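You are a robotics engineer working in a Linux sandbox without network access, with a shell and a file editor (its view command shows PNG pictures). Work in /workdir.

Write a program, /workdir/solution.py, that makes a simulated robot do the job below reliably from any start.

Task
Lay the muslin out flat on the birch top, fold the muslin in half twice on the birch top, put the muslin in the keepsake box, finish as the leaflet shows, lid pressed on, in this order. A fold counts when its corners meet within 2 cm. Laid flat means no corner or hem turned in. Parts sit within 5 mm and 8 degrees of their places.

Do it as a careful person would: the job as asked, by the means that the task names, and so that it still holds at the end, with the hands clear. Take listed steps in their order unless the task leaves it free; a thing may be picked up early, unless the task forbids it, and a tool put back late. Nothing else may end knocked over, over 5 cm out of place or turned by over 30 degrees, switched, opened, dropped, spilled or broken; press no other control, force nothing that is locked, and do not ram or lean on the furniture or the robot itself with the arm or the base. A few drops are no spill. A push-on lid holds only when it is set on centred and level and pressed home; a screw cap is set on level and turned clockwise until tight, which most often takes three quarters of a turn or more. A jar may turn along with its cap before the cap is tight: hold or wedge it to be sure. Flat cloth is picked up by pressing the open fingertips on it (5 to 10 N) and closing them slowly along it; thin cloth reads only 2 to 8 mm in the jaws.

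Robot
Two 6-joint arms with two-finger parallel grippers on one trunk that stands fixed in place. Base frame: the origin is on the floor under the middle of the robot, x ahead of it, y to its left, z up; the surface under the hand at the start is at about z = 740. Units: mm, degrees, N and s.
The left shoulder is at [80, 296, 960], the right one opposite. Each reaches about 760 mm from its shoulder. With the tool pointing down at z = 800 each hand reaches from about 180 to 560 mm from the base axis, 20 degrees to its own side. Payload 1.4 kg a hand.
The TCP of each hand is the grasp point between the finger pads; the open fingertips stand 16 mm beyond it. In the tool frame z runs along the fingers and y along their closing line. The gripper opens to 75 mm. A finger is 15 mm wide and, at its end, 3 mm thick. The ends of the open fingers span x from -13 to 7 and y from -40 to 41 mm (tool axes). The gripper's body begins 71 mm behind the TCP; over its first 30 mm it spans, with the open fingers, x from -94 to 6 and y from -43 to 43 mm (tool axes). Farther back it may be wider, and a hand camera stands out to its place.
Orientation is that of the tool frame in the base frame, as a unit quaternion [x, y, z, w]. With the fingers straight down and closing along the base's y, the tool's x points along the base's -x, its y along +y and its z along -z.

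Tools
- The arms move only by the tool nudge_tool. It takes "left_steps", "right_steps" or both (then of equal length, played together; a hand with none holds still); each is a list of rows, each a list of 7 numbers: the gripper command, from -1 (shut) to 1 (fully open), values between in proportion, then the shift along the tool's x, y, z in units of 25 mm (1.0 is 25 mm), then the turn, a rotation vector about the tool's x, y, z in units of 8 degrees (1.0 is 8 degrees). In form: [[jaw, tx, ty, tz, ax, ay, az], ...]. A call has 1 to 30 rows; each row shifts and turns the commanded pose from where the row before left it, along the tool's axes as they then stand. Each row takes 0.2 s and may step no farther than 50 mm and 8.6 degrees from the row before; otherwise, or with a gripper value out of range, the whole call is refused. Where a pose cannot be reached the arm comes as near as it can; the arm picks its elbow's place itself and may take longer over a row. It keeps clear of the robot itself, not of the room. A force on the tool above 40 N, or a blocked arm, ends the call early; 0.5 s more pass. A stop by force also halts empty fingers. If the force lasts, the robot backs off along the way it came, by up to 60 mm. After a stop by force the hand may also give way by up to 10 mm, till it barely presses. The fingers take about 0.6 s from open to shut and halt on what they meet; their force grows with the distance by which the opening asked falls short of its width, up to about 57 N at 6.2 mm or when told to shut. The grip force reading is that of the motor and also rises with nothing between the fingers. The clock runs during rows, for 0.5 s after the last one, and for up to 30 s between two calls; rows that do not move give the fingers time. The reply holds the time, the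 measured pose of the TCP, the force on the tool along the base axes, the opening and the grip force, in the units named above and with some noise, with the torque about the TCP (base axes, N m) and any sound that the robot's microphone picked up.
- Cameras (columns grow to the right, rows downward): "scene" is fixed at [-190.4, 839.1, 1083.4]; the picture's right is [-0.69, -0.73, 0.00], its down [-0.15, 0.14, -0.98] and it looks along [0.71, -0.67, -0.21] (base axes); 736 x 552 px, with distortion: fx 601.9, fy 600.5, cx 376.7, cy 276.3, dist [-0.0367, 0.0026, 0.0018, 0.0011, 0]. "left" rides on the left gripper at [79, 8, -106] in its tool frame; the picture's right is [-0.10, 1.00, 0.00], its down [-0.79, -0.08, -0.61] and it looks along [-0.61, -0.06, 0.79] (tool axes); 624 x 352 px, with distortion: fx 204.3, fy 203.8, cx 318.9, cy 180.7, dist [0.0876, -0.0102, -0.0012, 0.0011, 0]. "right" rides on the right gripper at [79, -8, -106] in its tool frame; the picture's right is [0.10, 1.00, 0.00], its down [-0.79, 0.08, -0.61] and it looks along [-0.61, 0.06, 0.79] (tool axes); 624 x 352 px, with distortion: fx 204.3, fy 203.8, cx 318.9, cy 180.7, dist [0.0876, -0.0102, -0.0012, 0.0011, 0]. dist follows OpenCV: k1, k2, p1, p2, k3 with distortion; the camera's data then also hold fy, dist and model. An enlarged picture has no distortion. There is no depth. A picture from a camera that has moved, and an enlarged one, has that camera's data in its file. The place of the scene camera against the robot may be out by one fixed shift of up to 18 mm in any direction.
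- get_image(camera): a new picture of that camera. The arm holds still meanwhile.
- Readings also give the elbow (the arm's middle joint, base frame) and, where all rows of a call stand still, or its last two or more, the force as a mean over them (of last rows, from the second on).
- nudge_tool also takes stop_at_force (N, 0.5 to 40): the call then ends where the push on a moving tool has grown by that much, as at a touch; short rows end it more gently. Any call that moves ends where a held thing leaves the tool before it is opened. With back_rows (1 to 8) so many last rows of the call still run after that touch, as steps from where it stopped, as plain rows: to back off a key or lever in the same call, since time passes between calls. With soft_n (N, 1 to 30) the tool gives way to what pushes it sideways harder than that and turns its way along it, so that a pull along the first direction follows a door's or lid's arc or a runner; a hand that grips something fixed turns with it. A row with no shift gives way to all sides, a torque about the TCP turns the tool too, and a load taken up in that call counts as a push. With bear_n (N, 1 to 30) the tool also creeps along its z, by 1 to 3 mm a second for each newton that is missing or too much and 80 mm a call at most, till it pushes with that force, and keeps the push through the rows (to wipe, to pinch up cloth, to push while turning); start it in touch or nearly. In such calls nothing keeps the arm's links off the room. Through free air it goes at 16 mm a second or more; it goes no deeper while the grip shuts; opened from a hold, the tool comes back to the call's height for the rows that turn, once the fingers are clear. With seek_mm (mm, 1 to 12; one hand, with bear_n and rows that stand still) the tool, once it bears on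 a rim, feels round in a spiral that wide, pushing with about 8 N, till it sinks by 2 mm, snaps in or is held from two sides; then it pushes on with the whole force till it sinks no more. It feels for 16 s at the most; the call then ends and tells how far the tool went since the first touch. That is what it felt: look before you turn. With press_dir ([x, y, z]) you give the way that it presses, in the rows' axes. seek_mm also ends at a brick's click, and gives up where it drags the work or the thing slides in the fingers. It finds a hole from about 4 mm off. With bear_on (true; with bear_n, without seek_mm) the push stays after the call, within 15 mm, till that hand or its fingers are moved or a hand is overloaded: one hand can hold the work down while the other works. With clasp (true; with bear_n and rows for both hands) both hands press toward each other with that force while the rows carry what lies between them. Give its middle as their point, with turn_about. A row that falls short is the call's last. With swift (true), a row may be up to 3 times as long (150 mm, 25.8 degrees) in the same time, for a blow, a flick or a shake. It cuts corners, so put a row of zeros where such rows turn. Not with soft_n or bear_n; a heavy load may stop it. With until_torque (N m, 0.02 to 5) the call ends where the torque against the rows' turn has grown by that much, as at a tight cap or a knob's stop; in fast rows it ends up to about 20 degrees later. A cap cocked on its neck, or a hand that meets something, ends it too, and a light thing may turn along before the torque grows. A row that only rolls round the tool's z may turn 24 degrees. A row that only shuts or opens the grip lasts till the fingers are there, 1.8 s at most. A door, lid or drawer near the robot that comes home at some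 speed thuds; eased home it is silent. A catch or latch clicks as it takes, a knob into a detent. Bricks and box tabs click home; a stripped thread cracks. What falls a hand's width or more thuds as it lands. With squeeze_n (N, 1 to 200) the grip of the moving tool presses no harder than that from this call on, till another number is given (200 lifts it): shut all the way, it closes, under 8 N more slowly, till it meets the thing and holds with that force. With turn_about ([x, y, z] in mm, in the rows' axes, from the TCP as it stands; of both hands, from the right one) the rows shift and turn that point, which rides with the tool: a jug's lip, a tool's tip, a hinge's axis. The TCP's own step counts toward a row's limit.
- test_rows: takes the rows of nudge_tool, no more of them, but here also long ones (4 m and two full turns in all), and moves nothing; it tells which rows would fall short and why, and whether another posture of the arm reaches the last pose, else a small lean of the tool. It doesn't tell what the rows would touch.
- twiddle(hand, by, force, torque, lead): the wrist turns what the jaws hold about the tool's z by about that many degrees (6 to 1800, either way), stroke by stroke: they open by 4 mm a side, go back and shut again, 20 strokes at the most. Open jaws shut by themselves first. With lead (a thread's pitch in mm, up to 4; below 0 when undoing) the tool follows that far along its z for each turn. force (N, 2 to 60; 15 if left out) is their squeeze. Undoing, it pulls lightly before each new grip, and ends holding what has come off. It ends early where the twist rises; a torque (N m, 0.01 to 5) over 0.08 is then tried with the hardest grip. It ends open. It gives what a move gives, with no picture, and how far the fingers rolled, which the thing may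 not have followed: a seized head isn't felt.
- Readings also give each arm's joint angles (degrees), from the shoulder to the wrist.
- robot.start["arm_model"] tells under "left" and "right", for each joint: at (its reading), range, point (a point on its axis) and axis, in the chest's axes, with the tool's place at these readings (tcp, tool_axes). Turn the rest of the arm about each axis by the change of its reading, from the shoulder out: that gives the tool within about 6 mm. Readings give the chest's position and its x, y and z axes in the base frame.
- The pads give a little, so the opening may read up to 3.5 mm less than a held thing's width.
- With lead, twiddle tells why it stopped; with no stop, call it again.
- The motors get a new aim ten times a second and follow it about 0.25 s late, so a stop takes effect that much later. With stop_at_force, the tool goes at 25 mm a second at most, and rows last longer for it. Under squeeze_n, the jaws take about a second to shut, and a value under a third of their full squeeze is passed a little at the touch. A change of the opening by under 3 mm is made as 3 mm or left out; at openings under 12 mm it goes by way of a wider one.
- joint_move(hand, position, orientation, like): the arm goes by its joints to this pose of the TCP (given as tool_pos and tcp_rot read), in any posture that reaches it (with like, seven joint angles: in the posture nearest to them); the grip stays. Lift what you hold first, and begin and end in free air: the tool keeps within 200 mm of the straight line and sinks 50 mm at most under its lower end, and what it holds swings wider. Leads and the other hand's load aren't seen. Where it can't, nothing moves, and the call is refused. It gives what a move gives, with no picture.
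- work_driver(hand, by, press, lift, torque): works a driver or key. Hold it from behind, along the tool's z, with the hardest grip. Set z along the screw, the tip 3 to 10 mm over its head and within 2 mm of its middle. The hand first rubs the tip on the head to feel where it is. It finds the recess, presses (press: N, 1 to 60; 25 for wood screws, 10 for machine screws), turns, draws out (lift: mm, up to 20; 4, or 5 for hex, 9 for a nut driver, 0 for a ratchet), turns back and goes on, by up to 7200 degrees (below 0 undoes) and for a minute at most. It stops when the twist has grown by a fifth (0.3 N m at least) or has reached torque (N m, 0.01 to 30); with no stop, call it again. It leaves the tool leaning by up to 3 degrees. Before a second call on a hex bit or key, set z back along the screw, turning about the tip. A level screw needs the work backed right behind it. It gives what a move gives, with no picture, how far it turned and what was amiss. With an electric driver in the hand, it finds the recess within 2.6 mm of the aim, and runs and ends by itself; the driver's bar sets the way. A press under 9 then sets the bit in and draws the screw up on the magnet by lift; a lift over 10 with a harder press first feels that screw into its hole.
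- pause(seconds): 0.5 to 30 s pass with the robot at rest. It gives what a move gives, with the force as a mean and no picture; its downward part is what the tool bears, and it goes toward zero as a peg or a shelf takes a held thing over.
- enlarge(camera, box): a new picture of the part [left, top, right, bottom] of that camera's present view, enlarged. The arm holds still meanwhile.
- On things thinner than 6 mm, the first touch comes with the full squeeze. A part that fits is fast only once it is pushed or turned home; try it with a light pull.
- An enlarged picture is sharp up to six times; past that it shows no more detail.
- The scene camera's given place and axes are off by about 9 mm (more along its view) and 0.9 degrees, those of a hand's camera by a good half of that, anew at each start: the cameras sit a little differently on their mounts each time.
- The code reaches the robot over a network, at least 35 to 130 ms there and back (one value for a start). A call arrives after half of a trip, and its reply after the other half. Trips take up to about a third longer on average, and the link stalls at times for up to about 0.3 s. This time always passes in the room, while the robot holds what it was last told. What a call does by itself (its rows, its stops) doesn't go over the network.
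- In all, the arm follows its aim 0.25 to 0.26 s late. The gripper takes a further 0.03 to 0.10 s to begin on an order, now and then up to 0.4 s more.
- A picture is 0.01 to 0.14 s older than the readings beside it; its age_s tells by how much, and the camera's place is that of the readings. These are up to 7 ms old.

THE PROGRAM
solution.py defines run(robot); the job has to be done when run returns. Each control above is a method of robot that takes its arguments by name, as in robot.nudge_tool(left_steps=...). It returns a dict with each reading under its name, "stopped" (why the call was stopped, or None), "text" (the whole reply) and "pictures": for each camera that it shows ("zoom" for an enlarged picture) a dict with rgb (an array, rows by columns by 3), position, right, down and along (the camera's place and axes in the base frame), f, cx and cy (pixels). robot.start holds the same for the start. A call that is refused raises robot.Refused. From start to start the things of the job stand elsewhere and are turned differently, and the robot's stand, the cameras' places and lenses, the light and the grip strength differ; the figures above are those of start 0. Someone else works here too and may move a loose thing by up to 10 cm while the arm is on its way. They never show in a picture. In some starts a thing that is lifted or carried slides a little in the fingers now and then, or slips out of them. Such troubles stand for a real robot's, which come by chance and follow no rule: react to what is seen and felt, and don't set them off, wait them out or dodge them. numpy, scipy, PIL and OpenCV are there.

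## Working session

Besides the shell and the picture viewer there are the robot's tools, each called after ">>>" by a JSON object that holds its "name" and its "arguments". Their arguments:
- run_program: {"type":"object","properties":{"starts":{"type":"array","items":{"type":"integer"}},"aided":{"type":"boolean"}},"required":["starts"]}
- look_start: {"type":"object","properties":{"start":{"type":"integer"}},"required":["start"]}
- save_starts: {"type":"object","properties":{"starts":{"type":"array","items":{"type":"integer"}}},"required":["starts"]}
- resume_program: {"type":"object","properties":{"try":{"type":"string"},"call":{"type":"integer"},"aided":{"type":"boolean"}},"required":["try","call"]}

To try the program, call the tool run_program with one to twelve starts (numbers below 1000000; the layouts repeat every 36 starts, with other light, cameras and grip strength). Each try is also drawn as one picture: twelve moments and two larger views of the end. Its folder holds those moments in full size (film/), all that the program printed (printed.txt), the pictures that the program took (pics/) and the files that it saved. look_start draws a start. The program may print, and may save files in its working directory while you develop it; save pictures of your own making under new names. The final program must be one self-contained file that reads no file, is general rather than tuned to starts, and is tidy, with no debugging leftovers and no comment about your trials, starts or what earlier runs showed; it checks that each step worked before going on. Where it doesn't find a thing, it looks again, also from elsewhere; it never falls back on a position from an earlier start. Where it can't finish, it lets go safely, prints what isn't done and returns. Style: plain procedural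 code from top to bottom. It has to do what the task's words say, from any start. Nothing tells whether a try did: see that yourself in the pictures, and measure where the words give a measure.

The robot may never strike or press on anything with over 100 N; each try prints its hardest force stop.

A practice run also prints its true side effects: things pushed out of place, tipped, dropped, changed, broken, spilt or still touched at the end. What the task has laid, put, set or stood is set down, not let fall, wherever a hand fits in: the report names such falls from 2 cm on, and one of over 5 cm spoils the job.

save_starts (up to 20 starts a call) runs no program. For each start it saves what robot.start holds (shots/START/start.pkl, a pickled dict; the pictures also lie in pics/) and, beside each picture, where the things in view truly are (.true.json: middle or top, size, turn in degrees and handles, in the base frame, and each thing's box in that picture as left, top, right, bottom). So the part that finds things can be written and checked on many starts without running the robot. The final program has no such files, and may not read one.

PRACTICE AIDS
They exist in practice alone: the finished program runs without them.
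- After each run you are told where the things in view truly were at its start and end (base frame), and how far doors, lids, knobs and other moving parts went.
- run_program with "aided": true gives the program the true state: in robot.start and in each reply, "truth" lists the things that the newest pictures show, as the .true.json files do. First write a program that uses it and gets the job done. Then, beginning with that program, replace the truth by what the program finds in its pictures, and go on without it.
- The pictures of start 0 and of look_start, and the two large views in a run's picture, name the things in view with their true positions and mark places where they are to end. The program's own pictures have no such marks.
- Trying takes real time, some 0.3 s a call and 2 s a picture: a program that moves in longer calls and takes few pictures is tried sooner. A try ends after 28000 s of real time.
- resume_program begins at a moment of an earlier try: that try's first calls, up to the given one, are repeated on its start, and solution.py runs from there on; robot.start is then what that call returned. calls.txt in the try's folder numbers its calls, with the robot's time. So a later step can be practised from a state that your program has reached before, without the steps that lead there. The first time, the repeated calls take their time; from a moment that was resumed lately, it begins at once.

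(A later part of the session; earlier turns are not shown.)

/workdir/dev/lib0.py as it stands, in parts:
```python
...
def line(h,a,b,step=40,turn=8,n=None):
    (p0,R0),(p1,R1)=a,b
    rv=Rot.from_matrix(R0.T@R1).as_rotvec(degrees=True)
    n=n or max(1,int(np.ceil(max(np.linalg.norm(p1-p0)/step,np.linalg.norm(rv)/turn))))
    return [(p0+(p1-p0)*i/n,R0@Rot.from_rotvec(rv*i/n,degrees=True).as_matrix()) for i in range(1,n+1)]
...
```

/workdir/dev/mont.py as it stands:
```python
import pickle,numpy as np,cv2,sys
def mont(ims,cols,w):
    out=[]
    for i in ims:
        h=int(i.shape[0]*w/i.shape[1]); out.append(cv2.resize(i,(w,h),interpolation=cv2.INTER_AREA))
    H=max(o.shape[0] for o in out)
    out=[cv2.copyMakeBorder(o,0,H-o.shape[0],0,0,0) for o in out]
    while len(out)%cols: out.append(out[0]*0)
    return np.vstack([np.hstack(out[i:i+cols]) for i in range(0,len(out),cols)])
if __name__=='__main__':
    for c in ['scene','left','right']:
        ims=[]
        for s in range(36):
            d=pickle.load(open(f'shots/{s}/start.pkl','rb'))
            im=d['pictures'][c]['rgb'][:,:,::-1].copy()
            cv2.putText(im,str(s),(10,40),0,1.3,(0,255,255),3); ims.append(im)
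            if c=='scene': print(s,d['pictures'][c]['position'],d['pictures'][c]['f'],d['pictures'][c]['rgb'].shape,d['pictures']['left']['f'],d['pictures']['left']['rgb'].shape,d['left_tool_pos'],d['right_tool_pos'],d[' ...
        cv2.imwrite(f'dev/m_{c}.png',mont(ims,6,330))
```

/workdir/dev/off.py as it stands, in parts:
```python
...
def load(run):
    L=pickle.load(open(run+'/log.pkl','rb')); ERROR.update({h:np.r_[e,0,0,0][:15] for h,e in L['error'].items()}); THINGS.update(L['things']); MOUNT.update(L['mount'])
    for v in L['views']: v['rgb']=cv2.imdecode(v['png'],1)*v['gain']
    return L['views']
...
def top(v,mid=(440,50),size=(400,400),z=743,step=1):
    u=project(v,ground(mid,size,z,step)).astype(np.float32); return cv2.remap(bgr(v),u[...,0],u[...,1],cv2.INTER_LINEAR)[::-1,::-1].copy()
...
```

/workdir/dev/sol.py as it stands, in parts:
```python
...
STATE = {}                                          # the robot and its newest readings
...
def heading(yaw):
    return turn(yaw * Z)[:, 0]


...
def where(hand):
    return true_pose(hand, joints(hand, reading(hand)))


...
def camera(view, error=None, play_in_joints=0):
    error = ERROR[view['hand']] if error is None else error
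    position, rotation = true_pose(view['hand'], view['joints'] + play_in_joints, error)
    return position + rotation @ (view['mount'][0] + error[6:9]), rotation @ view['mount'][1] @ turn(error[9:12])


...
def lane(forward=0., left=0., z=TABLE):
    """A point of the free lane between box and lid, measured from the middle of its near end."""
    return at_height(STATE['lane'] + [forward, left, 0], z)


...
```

```bash
cd /workdir && cat dev/st2.py dev/vlook.py dev/vall.py dev/off.py dev/res.py
```

```text
import re,sys,glob
for f in sorted(glob.glob(f'../runs/{int(sys.argv[1]):03d}_start*/out.txt'),key=lambda f:int(f.split('start')[-1].split('/')[0])):
    s=f.split('start')[-1].split('/')[0]; o=[]
    for l in open(f):
        if '!!' in l: o.append('!'+('F' if 'force' in l else 'S' if 'left the' in l else 'R' if 'as far' in l or 'short' in l else '?'))
        elif 'look' in l and 'muslin' in l: o.append(l.split(') ')[-1].split()[0])
        elif 'variant' in l: v=l.split('variant')[1].split(); o.append('<'+''.join(v[1:3])+{'1':'b','-1':'f'}.get(v[3],'?'))
        elif 'laid muslin' in l: o.append('>')
        elif 'fetch' in l or 'ERR' in l: o.append(l.split()[2])
    print(s,' '.join(o).replace(' >','>'))
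from off import *
R=[f'../runs/{int(sys.argv[1]):03d}_start{k}' for k in sys.argv[2].split(',')]; N=int(sys.argv[3]) if len(sys.argv)>3 else 6; A=int(sys.argv[4]) if len(sys.argv)>4 else 0
ims=[]
for r in R:
    V=load(r); st=pickle.load(open(r+'/log.pkl','rb'))['state']; STATE.update(st); mid=lane(120)
    O=[v for v in V if 'see_muslin' in v['tag']]; row=[]
    for k in range(2*A,len(O)-1,2):
        a,b=(top(v,mid,(440,440)) for v in O[k:k+2]); im=np.where((a.max(2)>70)[...,None],a,b).copy()
        px=lambda p:(int(220-(p[1]-mid[1])),int(220-(p[0]-mid[0])))
        m=O[k]['truth'].get('muslin',{})
        for j,c in enumerate(m.get('own_corners',[])): cv2.circle(im,px(c),4,(0,0,255),-1); cv2.putText(im,str(j),px(c),0,1,(0,0,255),2)
        cv2.putText(im,f"{sno(r)}.{k//2} {m.get('lies_open')}",(4,32),0,1.2,(0,255,255),3); row.append(im)
    ims+=(row+[np.zeros((441,441,3),np.uint8)]*N)[:N]
cv2.imwrite('a.png',mont(ims,N,1380//N))
from off import *
V=load(f'../runs/{sys.argv[1]}'); N=int(sys.argv[2]); S=V[slice(*[int(x) if x else None for x in sys.argv[3].split(':')])]
cv2.imwrite('a.png',mont([label(bgr(v),f"{v['call']} {v['hand']}") for v in S],N,1380//N))
import sys,pickle,json,glob; sys.path.insert(0,'/workdir/dev')
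import sol
from sol import *
from mont import mont
np.set_printoptions(precision=1,suppress=True,linewidth=220)
def truth(s):
    T={}
    for c in ['scene','left','right']:
        for t in json.load(open(f'/workdir/shots/{s%36}/pics/000_{c}.true.json'))['things']: T.setdefault(t['name'],t)
    return T
def load(run):
    L=pickle.load(open(run+'/log.pkl','rb')); ERROR.update({h:np.r_[e,0,0,0][:15] for h,e in L['error'].items()}); THINGS.update(L['things']); MOUNT.update(L['mount'])
    for v in L['views']: v['rgb']=cv2.imdecode(v['png'],1)*v['gain']
    return L['views']
def bgr(v): return np.clip(v['rgb'][:,:,::-1]*135,0,255).astype(np.uint8).copy()
def top(v,mid=(440,50),size=(400,400),z=743,step=1):
    u=project(v,ground(mid,size,z,step)).astype(np.float32); return cv2.remap(bgr(v),u[...,0],u[...,1],cv2.INTER_LINEAR)[::-1,::-1].copy()
def label(im,t): cv2.putText(im,str(t),(4,16),0,.55,(0,255,255),2); return im
def runs(n): return sorted(glob.glob(f'/workdir/runs/{int(n):03d}_start*'),key=lambda r:int(r.split('start')[-1]))
def sno(r): return int(r.split('start')[-1])
def load10(r):
    V=load(r); e,t=pickle.load(open(r+'/cal.pkl','rb')); ERROR.update(e); THINGS.update(t); return V
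import pickle,sys
b=pickle.load(open(f'/workdir/runs/{sys.argv[1]}/log.pkl','rb'))['marks']
if len(sys.argv)<3: print({k:pickle.loads(v)['call'] for k,v in b.items()})
else:
    b=b[sys.argv[2]]; open('/workdir/dev/x9.py','w').write(f'BLOB = {b!r}\nDBG["calls"] = {pickle.loads(b)["call"]}\n'); print('call',pickle.loads(b)['call'])
```

```bash
cd /workdir && cat > dev/st3.py <<'E'
import re,sys,glob
for f in sorted(glob.glob(f'/workdir/runs/{int(sys.argv[1]):03d}_start*/out.txt'),key=lambda f:int(f.split('start')[-1].split('/')[0])):
    s=f.split('start')[-1].split('/')[0]; o=[]
    for l in open(f):
        if '!!' in l: o.append('!'+('S' if 'left the' in l else 'F' if 'force' in l else 'R' if 'as far' in l or 'short' in l else '?'))
        elif ' look ' in l and 'muslin' in l: o.append(l.split('look ')[1].split()[0]+':'+l.split(') ')[-1].split()[0][1:])
        elif 'variant' in l: o.append('('+l.split('variant ')[1].strip()+')')
        elif '  pinch False' in l: o.append('x')
        elif '  side' in l: o.append('s'+l.split()[-1][:-2])
        elif 'shake_out ->' in l: o.append(('L' if 'True' in l else 'l')+('+' if '(1.0)' in l else '-'))
        elif 'pull_corner ->' in l: o.append(('C' if '-> True' in l else 'c')+('h' if 'True]' in l else ''))
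        elif 'MEET' in l: o.append(l.split('MEET')[1].strip().replace('. ',' '))
        elif 'fetch' in l or 'FLAT' in l or 'Error' in l or 'fold_' in l: o.append(' '.join(l.split()[2:5]))
    print(s,' '.join(o)); print()
E
python3 dev/st3.py 27; cd dev; python3 vlook.py 27 15 6; grep -h '!!' ../runs/027*/out.txt | cut -c1-330
```

```text
0 (0 6 30) 0:.21 s-1 x l+ 1:.22 s-1 x l+ 2:.21 s-1 L+ 3:.57 s1 L+ 4:.63 s-1 x l- 5:.69 s-1 L- 6:.93 C 7:.96 FLAT x fold_forward -> False 8:.95 fold_forward -> True 9:.43 once [264 268  12  22 258 263.] fold_sideways -> True 10:.24 twice [27 35 39 34 14 42.] stowed [48 55 61 60 18 69.]

5 (0 6 60) 0:.21 s1 L- 1:.65 s1 L+ 2:.93 s-1 x l- 3:.95 Ch 4:.96 FLAT x fold_forward -> False 5:.95 fold_forward -> True 6:.49 once [ 13 255 241 267 253  32.] fold_sideways -> True 7:.32 twice [164  19  24 165 151  32.] stowed [136  75  21  96 145  91.]

8 (28 6 45) 0:.22 s-1 L+ 1:.46 s-1 x l+ 2:.46 s-1 L- 3:.94 !F x ch 4:.94 Ch 5:.94 x ch 6:.95 s1 L- 7:.94 Ch 8:.96 Ch 9:.95 Ch 10:.96 s-1 L- 11:.77 s-1 L- 12:.48 s-1 L- 13:.47 s-1 L- 14:.48 s-1 L- 15:.5 s-1 L- 16:.5 s-1 L- 17:.57 s-1 x l- 18:.54 s-1 L- 19:.52 s-1 L- 20:.61 s-1 L- 21:.61 s fetch_muslin -> None 22:.28 s1 L- 23:.4 s-1 L+ flatten(); say('FLAT'); mark('flat') muslin does not muslin does not

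12 (0 25 60) 0:.23 s1 L- 1:.52 s1 L+ 2:.96 FLAT fold_forward -> True 3:.5 once [261 267   2   8 260 266.] fold_sideways -> True 4:.29 twice [46 54  2 40 48 56.] stowed [47 22 12 26 41 19.]

14 (28 25 45) 0:.22 s-1 x l+ 1:.22 s1 flatten(); say('FLAT'); mark('flat') {hand} hand cannot left hand cannot

15 (28 6 30) 0:.24 s-1 x l+ 1:.26 s1 L- 2:.52 s1 x l+ 3:.56 s1 L+ 4:.92 x ch 5:.93 C 6:.93 Ch 7:.94 s1 L- 8:.94 s1 x l+ 9:.94 Ch 10:.96 Ch 11:.96 Ch 12:.95 s1 x l+ 13:.94 s1 L+ 14:.95 !F x ch 15:.95 Ch 16:.96 Ch 17:.97 C 18:.96 s-1 !R L+ 19:.96 !F x ch 20:.96 x ch 21:.97 Ch 22:.96 s-1 L+ 23:.91 Ch flatten(); say('FLAT'); mark('flat') muslin does not muslin does not

22 (28 25 30) 0:.23 s1 flatten(); say('FLAT'); mark('flat') {hand} hand cannot left hand cannot

24 (28 25 60) 0:.24 s-1 L+ 1:.85 s-1 x l- 2:.88 Ch 3:.88 c 4:.88 C 5:.91 s1 L+ 6:.87 !F Ch 7:.86 Ch 8:.89 c 9:.89 s1 L- 10:.88 x ch 11:.88 x ch 12:.88 c 13:.88 s-1 L+ 14:.93 x c 15:.94 Ch 16:.95 Ch 17:.96 s-1 x l+ 18:.93 Ch 19:.94 s-1 L+ 20:.81 s-1 x l- 21:.79 s1 L+ 22:.77 s1 L+ 23:.75 s1 L+ flatten(); say('FLAT'); mark('flat') muslin does not muslin does not

26 (0 6 45) 0:.21 s1 flatten(); say('FLAT'); mark('flat') {hand} hand cannot left hand cannot

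29 (0 25 30) 0:.24 s1 x l- 1:.25 s1 L- 2:.53 s1 l+ 3:.25 s1 x l- 4:.26 s1 !F L- 5:.32 s1 L- 6:.29 s1 flatten(); say('FLAT'); mark('flat') {hand} hand cannot right hand cannot

31 !R (28 6 60) 0:.23 s-1 L+ 1:.86 s-1 L- 2:.96 Ch 3:.96 Ch 4:.96 s1 L+ 5:.94 x ch 6:.96 Ch 7:.96 Ch 8:.98 s-1 L+ 9:.86 s-1 L- 10:.96 Ch 11:.98 Ch 12:.99 !F x ch 13:.99 s-1 L+ 14:.83 s-1 L- 15:.89 !F x ch 16:.89 x ch 17:.9 Ch 18:.91 s1 !R l- 19:.38 s-1 flatten(); say('FLAT'); mark('flat') {hand} hand cannot left hand cannot

33 (0 25 45) 0:.27 s-1 x l+ 1:.28 s-1 x l+ 2:.27 s1 flatten(); say('FLAT'); mark('flat') {hand} hand cannot left hand cannot

[279 t374]   !! nudge_tool ['stopped in row 1 (left hand): the force on the tool passed its limit at 40 N (the readings are from after the stop); the commanded pose is now the measured one'] ['g', 'pull_corner', 'g', 'pinch', 'grip'] ('left', array([-16.6,  18.5, 145.3,  11.7,  -0.8, -60.3]), array([ 17.2,  14.3,   0. , 143.3,  
[337 t453]   !! nudge_tool ['left hand out of reach, approached as far as the arm can: row 8 (row 8: joint 4 at its end (1 is at the shoulder); short by 20.0 mm and 1.0 degrees)'] ['g', 'shake_out', 'g', 'hang', 'glide'] ('left', array([-18. ,  29.4,  52.9,  84.5,   6.7,  69.8]), array([ 18.4,  34.2,   0. ,  45.3,  80.8,  83.1, 
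[353 t479]   !! nudge_tool ['stopped in row 2 (left hand): the force on the tool passed its limit at 40 N (the readings are from after the stop); the commanded pose is now the measured one'] ['pull_corner', 'g', 'pinch', 'lift', 'move_both'] ('left', array([-12.2,  20.5, 144.7,  10.7,  -1.4, -56. ]), array([ 13.2,  13.2,   0. , 
[154 t205]   !! nudge_tool ['stopped in row 2 (left hand): the force on the tool passed its limit at 40 N (the readings are from after the stop); the commanded pose is now the measured one'] ['pull_corner', 'g', 'pinch', 'lift', 'move_both'] ('left', array([-32. ,  25.4, 135.7,  21. ,  -0.4, -89.4]), array([ 32.6,  23.1,   0. , 
[132 t178]   !! nudge_tool ['stopped in row 1 (left hand): the force on the tool passed its limit at 40 N (the readings are from after the stop); the commanded pose is now the measured one'] ['g', 'shake_out', 'g', 'pinch', 'grip'] ('left', array([-22.6,  22.4, 158.1, -37. ,  12.2,  16.6]), array([ 22.3,  19.3,   0. , 158.1, -38
[55 t67]   !! nudge_tool ["left hand out of reach, approached as far as the arm can: row 1 (row 1: the arm can't take that pose from this posture; short by 0.0 mm and 5.0 degrees)"] ['_run_module_as_main', '_run_code', 'prepare', 'slide_box', 'grip'] ('left', array([ -1.8,  27.1, 116.2,  35.7,  -0.8,  -2.6]), array([  3.1,  24.6
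[264 t366]   !! nudge_tool ['stopped in row 1 (left hand): the force on the tool passed its limit at 40 N (the readings are from after the stop); the commanded pose is now the measured one'] ['g', 'pull_corner', 'g', 'pinch', 'grip'] ('left', array([ -8.2,  35.3, 118.8,  27.7,  -1.7, -53.1]), array([  8.3,  28.8,   0. , 120.4,  
[315 t446]   !! nudge_tool ['stopped in row 1 (left hand): the force on the tool passed its limit at 40 N (the readings are from after the stop); the commanded pose is now the measured one'] ['g', 'pull_corner', 'g', 'pinch', 'grip'] ('left', array([ -6.6,  42.4, 112.4,  27.1,  -1.5, -45.3]), array([  7.4,  33.8,   0. , 113.1,  
[360 t509]   !! nudge_tool ['left hand out of reach, approached as far as the arm can: row 1 (row 1: joint 4 at its end (1 is at the shoulder); short by 32.0 mm and 5.0 degrees)'] ['g', 'shake_out', 'drop_in_lane', 'lift', 'move_both'] ('left', array([-17.8,   6.4,  51.5,  84.9,   5.9,  39. ]), array([ 16.4,  11.6,   0. ,  65.5,
[126 t163]   !! nudge_tool ['stopped in row 1 (left hand): the force on the tool passed its limit at 40 N (the readings are from after the stop); the commanded pose is now the measured one'] ['g', 'pull_corner', 'g', 'pinch', 'grip'] ('left', array([-10.9,  34.7, 116.7,  31.3,  -0.5, -57.9]), array([ 11.4,  32.5,   0. , 116.2,  
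```

View /workdir/dev/a.png

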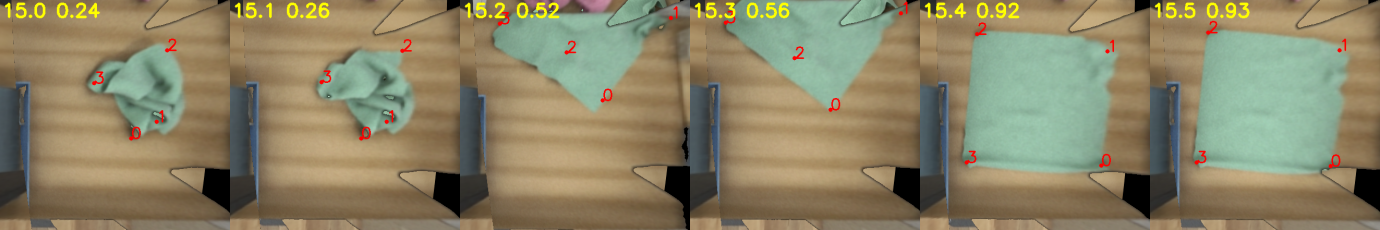

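```bash
cd /workdir && grep -v MARK runs/027_start31/out.txt | cut -c1-250 | sed -n 4,100p
```

```text
[56 t69] box [377.3 377.8 739.9] [376. 380. 775.]
[57 t71] variant 28 6 60
[60 t74] look 0 muslin (361,60,1) (390,-15,1) (501,-31,1) (474,121,1) 0.23 802.0 {}
[60 t74]    area 0.20 size [153.  154.7] gaps [38.3 53.5 14.7 28.9] tips [([366, 1], 1.6), ([432, -26], 3.4), ([500, -27], 1.3), ([518, 16], 1.8), ([478, 124], 1.5), ([364, 61], 1.5)]
[60 t74]   side -1.0
[67 t83]   pinch True [(1.6, 56.8), (1.3, 57.0)] (array([479., 118., 756.]), -49, 38) (array([496., -21., 757.]), 65, 20)
[77 t94]   span 212 [(1.6, 56.7), (1.3, 56.8)]
[77 t94] hang muslin (490,234,47) (499,-9,39) (482,15,290) (484,213,284) 0.11 1040.0 {}
[82 t105]   shake_out -> True [np.float64(1.0), 12]
[85 t107] look 1 muslin (530,235,1) (519,-37,1) (259,-8,7) (317,206,14) 0.86 763.0 {}
[85 t107]    area 0.88 size [261.4 273.5] gaps [40.3 16.5 12.3  6.6] tips [([264, -7], 2.0), ([518, -35], 0.7), ([526, 235], 0.1), ([279, 209], 0.4)]
[85 t107]   side -1.0
[92 t116]   pinch True [(1.3, 57.2), (1.6, 57.5)] (array([526., 224., 757.]), -59, 8) (array([515., -27., 757.]), 55, 20)
[97 t122]   span 247 [(1.3, 57.3), (1.6, 56.7)]
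[97 t122] hang muslin (381,223,272) (391,-29,280) (389,-32,35) (383,224,38) 0.11 1031.0 {}
[102 t134]   shake_out -> True [np.float64(-1.0), 12]
[105 t136] look 2 muslin (590,228,1) (593,-34,1) (332,-35,8) (338,225,1) 0.96 754.0 {}
[105 t136]    area 0.98 size [270.7 275.9] gaps [12.1 10.9 12.  13.8] tips [([334, -32], 0.8), ([594, -30], 3.5), ([591, 227], 3.5), ([340, 226], 0.9)]
[113 t147]   pinch True [(74.6, 0.1), (1.6, 56.7)] (array([586., -29., 756.]), 46, 32)
[116 t152]   pull_corner -> True [(1, 'right'), True]
[119 t155] look 3 muslin (603,216,1) (606,-47,1) (342,-48,7) (348,213,1) 0.96 753.0 {}
[119 t155]    area 0.99 size [273.4 276. ] gaps [11.3 12.4 15.  14.4] tips [([344, -44], 0.7), ([605, -45], 3.5), ([605, 209], 3.7), ([349, 214], 0.6)]
[127 t167]   pinch True [(1.6, 57.3), (74.6, 0.1)] (array([598., 207., 757.]), -44, 16)
[130 t171]   pull_corner -> True [(1, 'left'), True]
[133 t174] look 4 muslin (606,225,4) (625,-26,1) (359,-29,8) (367,233,1) 0.96 754.0 {}
[133 t174]    area 0.98 size [273.4 273.2] gaps [11.8 10.9 19.9 16. ] tips [([363, -27], 0.6), ([622, -23], 2.4), ([616, 226], 3.8), ([368, 234], 0.9)]
[133 t174]   side 1.0
[140 t183]   pinch True [(1.6, 57.3), (1.6, 57.6)] (array([367., 220., 757.]), -114, 8) (array([365., -16., 757.]), 112, 8)
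[144 t189]   span 238 [(1.6, 57.4), (1.6, 57.0)]
[144 t189] hang muslin (464,252,59) (480,1,27) (480,-19,265) (467,220,290) 0.1 1039.0 {}
[149 t200]   shake_out -> True [np.float64(1.0), 5]
[152 t202] look 5 muslin (505,244,1) (540,-12,1) (279,-38,1) (278,217,9) 0.94 757.0 {}
[152 t202]    area 0.96 size [273.7 276.8] gaps [33.3 14.6 18.2 14.4] tips [([282, -37], 1.5), ([536, -14], 1.8), ([506, 242], 3.0), ([278, 218], 2.4)]
[161 t217]   pinch False [(60.5, 0.0), (74.6, 0.0)] (array([274., 202., 756.]), 52, 0)
[161 t217]   pull_corner -> False [(-1, 'left'), True]
[164 t222] look 6 muslin (506,244,1) (539,-13,1) (280,-38,1) (269,221,8) 0.96 754.0 {}
[164 t222]    area 0.98 size [273.6 276.1] gaps [22.2 13.3 18.2 14. ] tips [([281, -36], 1.6), ([534, -12], 2.0), ([505, 243], 3.0), ([267, 221], 2.5)]
[172 t232]   pinch True [(0.6, 57.1), (74.6, 0.0)] (array([502., 238., 756.]), -39, 0)
[175 t237]   pull_corner -> True [(1, 'left'), True]
[178 t240] look 7 muslin (517,257,1) (544,-3,1) (287,-28,1) (275,231,8) 0.96 752.0 {}
[178 t240]    area 0.98 size [271.7 278.4] gaps [19.1 11.8 13.9 16.2] tips [([288, -25], 1.4), ([541, 0], 2.1), ([518, 257], 2.3), ([273, 231], 3.6)]
[185 t250]   pinch True [(74.9, 0.1), (1.6, 56.8)] (array([534.,   2., 757.]), 50, 24)
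[188 t254]   pull_corner -> True [(1, 'right'), True]
[191 t258] look 8 muslin (530,248,1) (561,-14,1) (301,-41,1) (283,218,9) 0.98 752.0 {}
[191 t258]    area 1.00 size [273.4 277.6] gaps [16.1 12.6 13.7 15. ] tips [([302, -38], 1.4), ([558, -12], 2.2), ([532, 244], 2.3), ([279, 215], 3.3)]
[191 t258]   side -1.0
[198 t267]   pinch True [(1.6, 57.1), (1.6, 56.8)] (array([531., 234., 757.]), -51, 8) (array([550.,  -9., 757.]), 48, 26)
[202 t273]   span 242 [(1.6, 57.1), (1.6, 57.2)]
[202 t273] hang muslin (474,224,279) (484,-19,272) (481,-28,38) (466,225,45) 0.1 1034.0 {}
[207 t284]   shake_out -> True [np.float64(1.0), 5]
[210 t286] look 9 muslin (302,215,14) (307,-28,5) (526,-40,9) (518,220,5) 0.86 764.0 {}
[210 t286]    area 0.88 size [241.5 276. ] gaps [10.8  9.  14.1 10.5] tips [([294, -41], 1.8), ([527, -38], 1.1), ([519, 220], 2.1), ([296, 219], 1.9)]
[210 t286]   side -1.0
[217 t295]   pinch True [(1.6, 57.2), (1.6, 57.2)] (array([517., 211., 757.]), -55, 8) (array([523., -33., 757.]), 59, 20)
[222 t301]   span 248 [(1.6, 56.9), (1.6, 57.0)]
[222 t301] hang muslin (361,244,41) (374,-3,35) (384,-38,286) (380,224,282) 0.09 1032.0 {}
[227 t313]   shake_out -> True [np.float64(-1.0), 12]
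[230 t315] look 10 muslin (350,228,11) (355,-24,15) (606,-39,15) (594,220,9) 0.96 755.0 {}
[230 t315]    area 0.99 size [276.7 277.8] gaps [16.4 23.7 24.8  9.3] tips [([363, -39], 2.9), ([614, -30], 1.7), ([597, 218], 3.9), ([576, 232], 4.0), ([351, 229], 1.9)]
[238 t326]   pinch True [(1.6, 56.8), (74.6, 0.0)] (array([590., 216., 757.]), -44, 16)
[241 t331]   pull_corner -> True [(1, 'left'), True]
[244 t334] look 11 muslin (361,237,12) (365,-15,15) (616,-35,12) (613,229,3) 0.98 755.0 {}
[244 t334]    area 1.00 size [276. 276.] gaps [16.  24.1 19.   5.4] tips [([372, -29], 2.5), ([619, -29], 1.2), ([622, 216], 3.9), ([366, 240], 2.2)]
[251 t347]   pinch True [(74.9, 0.1), (1.6, 56.8)] (array([365., -14., 756.]), -45, 0)
[254 t351]   pull_corner -> True [(-1, 'right'), True]
[257 t356] look 12 muslin (355,232,12) (351,-24,15) (608,-42,13) (607,221,4) 0.99 755.0 {}
[257 t356]    area 1.00 size [279.3 277.7] gaps [16.5 25.3 21.2  7.8] tips [([338, -7], 2.9), ([364, -36], 3.0), ([614, -35], 1.7), ([616, 208], 3.9), ([357, 232], 2.0)]
[264 t366]   !! nudge_tool ['stopped in row 1 (left hand): the force on the tool passed its limit at 40 N (the readings are from after the stop); the commanded pose is now the measured one'] ['g', 'pull_corner', 'g', 'pinch', 'grip'] ('left', array([
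[267 t371]   pinch False [(59.8, 0.1), (74.9, 0.0)] (array([357., 224., 756.]), 44, 0)
[267 t371]   pull_corner -> False [(-1, 'left'), True]
[270 t376] look 13 muslin (355,232,12) (351,-24,15) (608,-42,13) (607,221,4) 0.99 755.0 {}
[270 t376]    area 1.01 size [278.1 277.2] gaps [16.9 21.7 18.1  6.9] tips [([338, -8], 3.1), ([364, -36], 2.8), ([613, -35], 0.3), ([616, 215], 3.5), ([357, 234], 1.8)]
[270 t376]   side -1.0
[277 t386]   pinch True [(1.6, 56.6), (1.6, 56.5)] (array([608., 213., 757.]), -58, 20) (array([600., -35., 756.]), 26, 32)
[280 t391]   span 225 [(1.6, 56.7), (1.6, 57.1)]
[280 t391] hang muslin (443,259,81) (447,5,48) (485,-15,270) (472,213,320) 0.16 1066.0 {}
[285 t402]   shake_out -> True [np.float64(1.0), 5]
[288 t404] look 14 muslin (467,242,1) (499,-3,1) (254,-34,10) (302,208,10) 0.83 764.0 {}
[288 t404]    area 0.85 size [268.6 276.4] gaps [70.4 14.4 21.6 21.8] tips [([259, -36], 1.4), ([503, -18], 3.4), ([522, 14], 2.7), ([475, 248], 0.3)]
[288 t404]   side -1.0
[295 t414]   pinch True [(1.0, 56.8), (1.6, 56.7)] (array([475., 236., 757.]), -61, 8) (array([512.,   8., 757.]), 53, 20)
[300 t421]   span 233 [(1.0, 57.4), (1.6, 57.0)]
[300 t421] hang muslin (373,218,295) (395,-35,276) (367,-9,37) (372,238,82) 0.11 1056.0 {}
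[305 t432]   shake_out -> True [np.float64(-1.0), 12]
[308 t434] look 15 muslin (585,210,1) (587,-43,1) (329,-12,10) (386,236,8) 0.89 757.0 {}
[308 t434]    area 0.92 size [267.2 276.7] gaps [26.5 10.7 22.5 15.2] tips [([333, -12], 0.8), ([583, -44], 3.7), ([607, 210], 1.9), ([390, 245], 1.8)]
[315 t446]   !! nudge_tool ['stopped in row 1 (left hand): the force on the tool passed its limit at 40 N (the readings are from after the stop); the commanded pose is now the measured one'] ['g', 'pull_corner', 'g', 'pinch', 'grip'] ('left', array([
[318 t451]   pinch False [(60.2, 0.0), (74.9, 0.0)] (array([380., 230., 756.]), 38, 0)
[318 t451]   pull_corner -> False [(-1, 'left'), True]
[321 t455] look 16 muslin (585,210,1) (587,-43,1) (329,-12,10) (382,239,8) 0.89 757.0 {}
[321 t455]    area 0.92 size [267.5 275.7] gaps [21.1 10.  22.9 15.1] tips [([333, -12], 0.8), ([585, -44], 1.9), ([607, 213], 1.8), ([377, 236], 2.1)]
[331 t470]   pinch False [(59.5, 0.0), (74.9, 0.0)] (array([607., 202., 757.]), -53, 24)
[331 t470]   pull_corner -> False [(1, 'left'), True]
[334 t473] look 17 muslin (585,212,1) (587,-43,1) (330,-11,10) (382,239,8) 0.9 757.0 {}
[334 t473]    area 0.92 size [267.4 275.9] gaps [21.3 11.3 19.9 14.8] tips [([333, -11], 0.8), ([586, -43], 2.0), ([610, 213], 1.8), ([385, 243], 1.8)]
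[342 t484]   pinch True [(74.6, 0.1), (1.6, 57.1)] (array([576., -43., 756.]), 37, 32)
[345 t488]   pull_corner -> True [(1, 'right'), True]
```

```bash
cd /workdir/dev && cat > vl2.py <<'E'
from off import *
# vl2.py RUN s:k,s:k,... N [size]   enlarged top views of single looks, both cameras
ims=[]; N=int(sys.argv[3]); S=int(sys.argv[4]) if len(sys.argv)>4 else 340
for sk in sys.argv[2].split(','):
    s,k=map(int,sk.split(':')); r=f'../runs/{int(sys.argv[1]):03d}_start{s}'; V=load(r); O=[v for v in V if 'see_muslin' in v['tag']]
    m=O[2*k+1]['truth']['muslin']; mid=np.array(m['centre']); st=S/680
    a,b=(top(v,mid,(S,S),745,st) for v in O[2*k:2*k+2]); ya=camera(O[2*k])[0][1]; 
    im=np.where(((a.max(2)>70)&((np.arange(681)[None]<340)|(b.max(2)<70)))[...,None],a,b).copy()
    im=np.clip((im.astype(float)-60)*1.5,0,255).astype(np.uint8)
    px=lambda p:(int(340-(p[1]-mid[1])/st),int(340-(p[0]-mid[0])/st))
    for j,c in enumerate(m['own_corners']): cv2.circle(im,px(c),3,(0,0,255),-1); cv2.putText(im,f'{j}/{c[2]-740:.0f}',px(c),0,.7,(0,0,255),2)
    cv2.putText(im,f"{s}.{k} {m.get('lies_open')}",(4,32),0,1.2,(0,255,255),3); ims.append(im)
cv2.imwrite('a.png',mont(ims,N,1380//N))
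E
python3 vl2.py 27 0:8,0:9,0:10,12:2,12:3,12:4,5:5,5:6,5:7 3
```

```text
(no output)
```

View /workdir/dev/a.png

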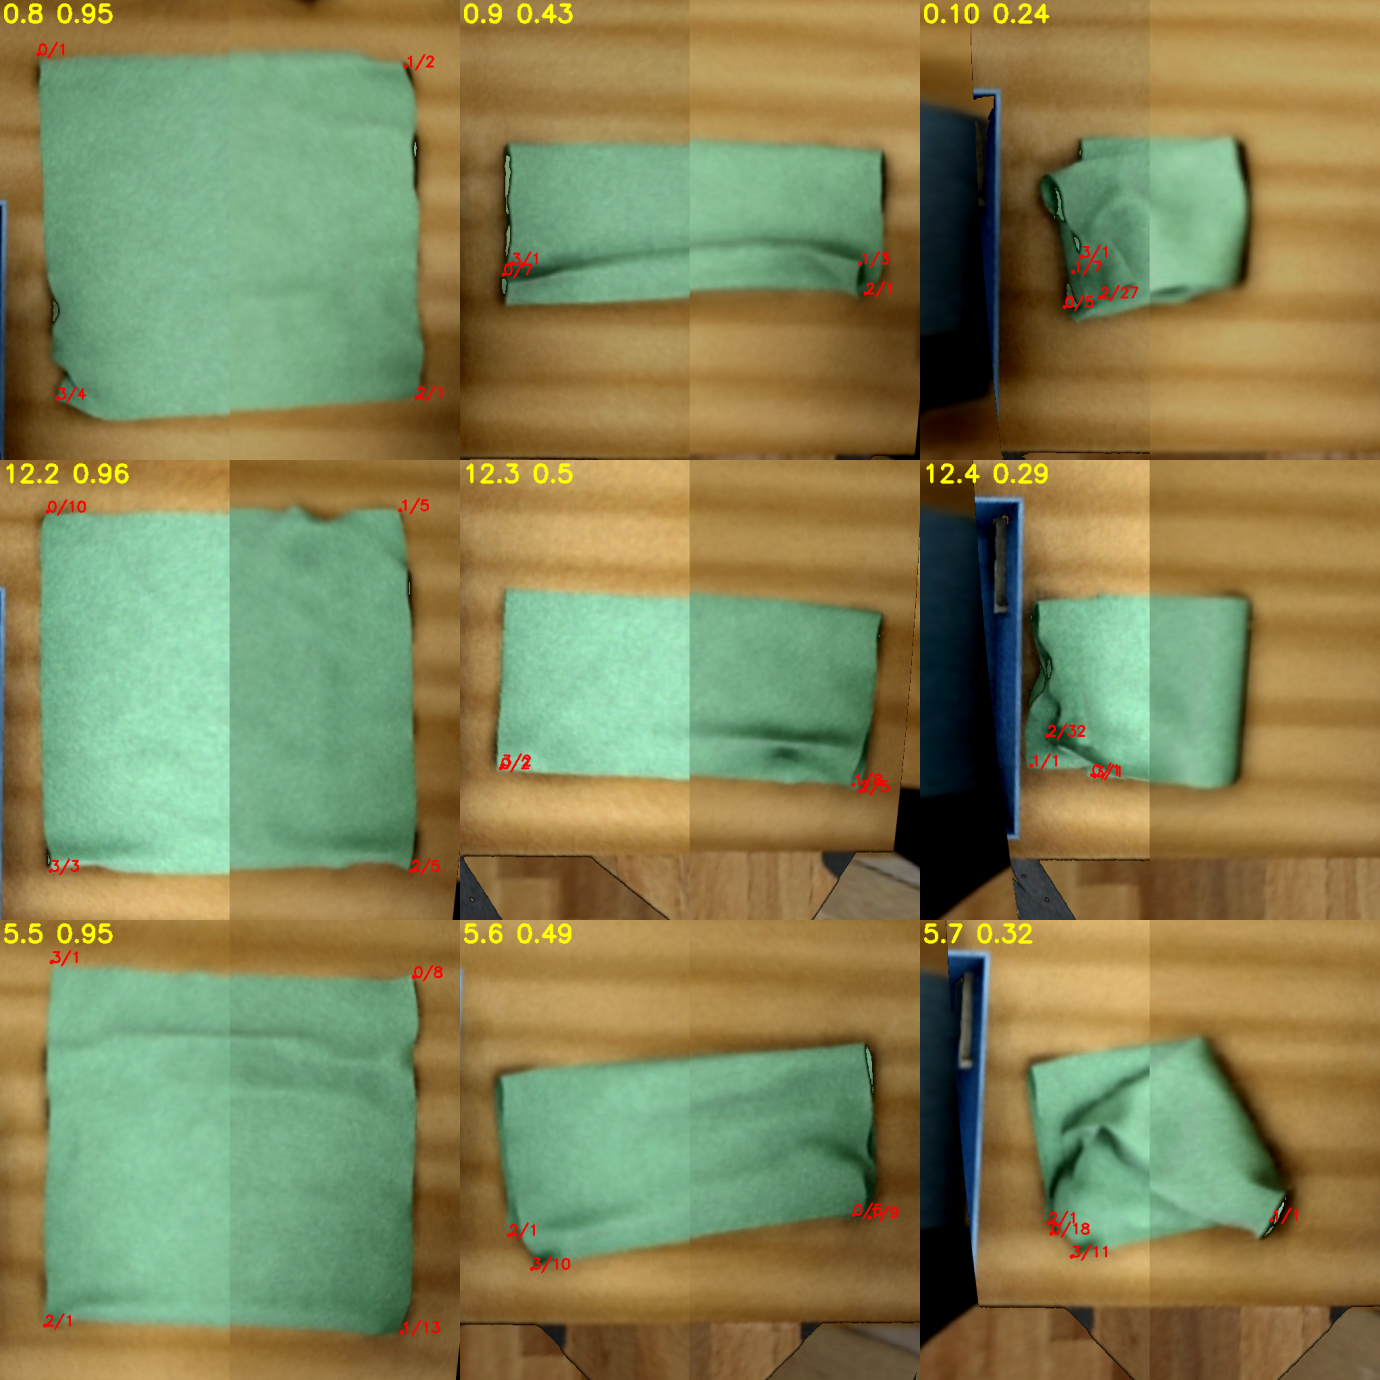

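```bash
cd /workdir/dev && cat > vl3.py <<'E'
from off import *
# vl3.py RUN s:a:b,s:a:b N   sequence of looks, with the pinch places
import re
ims=[]; N=int(sys.argv[3])
for sk in sys.argv[2].split(','):
    s,A,B=map(int,sk.split(':')); r=f'../runs/{int(sys.argv[1]):03d}_start{s}'; V=load(r); O=[v for v in V if 'see_muslin' in v['tag']]
    STATE.update(pickle.load(open(r+'/log.pkl','rb'))['state']); mid=lane(170); P={}; n=-1
    for l in open(r+'/out.txt'):
        if ' look ' in l and 'muslin' in l: n=int(l.split('look ')[1].split()[0])
        if '  pinch ' in l: P[n]=('True' in l,[[float(x) for x in m] for m in re.findall(r'array\(\[ *(-?[\d.]+), *(-?[\d.]+), *[\d.]+\]\), (-?\d+)',l)])
    for k in range(A,min(B,len(O)//2)):
        m=O[2*k+1]['truth']['muslin']; a,b=(top(v,mid,(480,480),743) for v in O[2*k:2*k+2])
        im=np.where(((a.max(2)>70)&((np.arange(481)[None]<240)|(b.max(2)<70)))[...,None],a,b).copy(); im=np.clip((im.astype(float)-50)*1.4,0,255).astype(np.uint8)
        px=lambda p:(int(240-(p[1]-mid[1])),int(240-(p[0]-mid[0])))
        for j,c in enumerate(m['own_corners']): cv2.circle(im,px(c),4,(0,0,255),-1); cv2.putText(im,f'{j}',px(c),0,1,(0,0,255),2)
        ok,ps=P.get(k,(0,[]))
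        for x,y,w in ps: cv2.line(im,px(np.array([x,y,0])+19*heading(w+90)),px(np.array([x,y,0])-19*heading(w+90)),(255,0,0) if ok else (255,0,255),4)
        cv2.putText(im,f"{s}.{k} {m.get('lies_open')}",(4,470),0,1.2,(0,255,255),3); ims.append(im)
cv2.imwrite('a.png',mont(ims,N,1380//N))
E
python3 vl3.py 27 8:10:22,29:0:7,0:0:5,24:1:7,24:18:24 6
```

```text
(no output)
```

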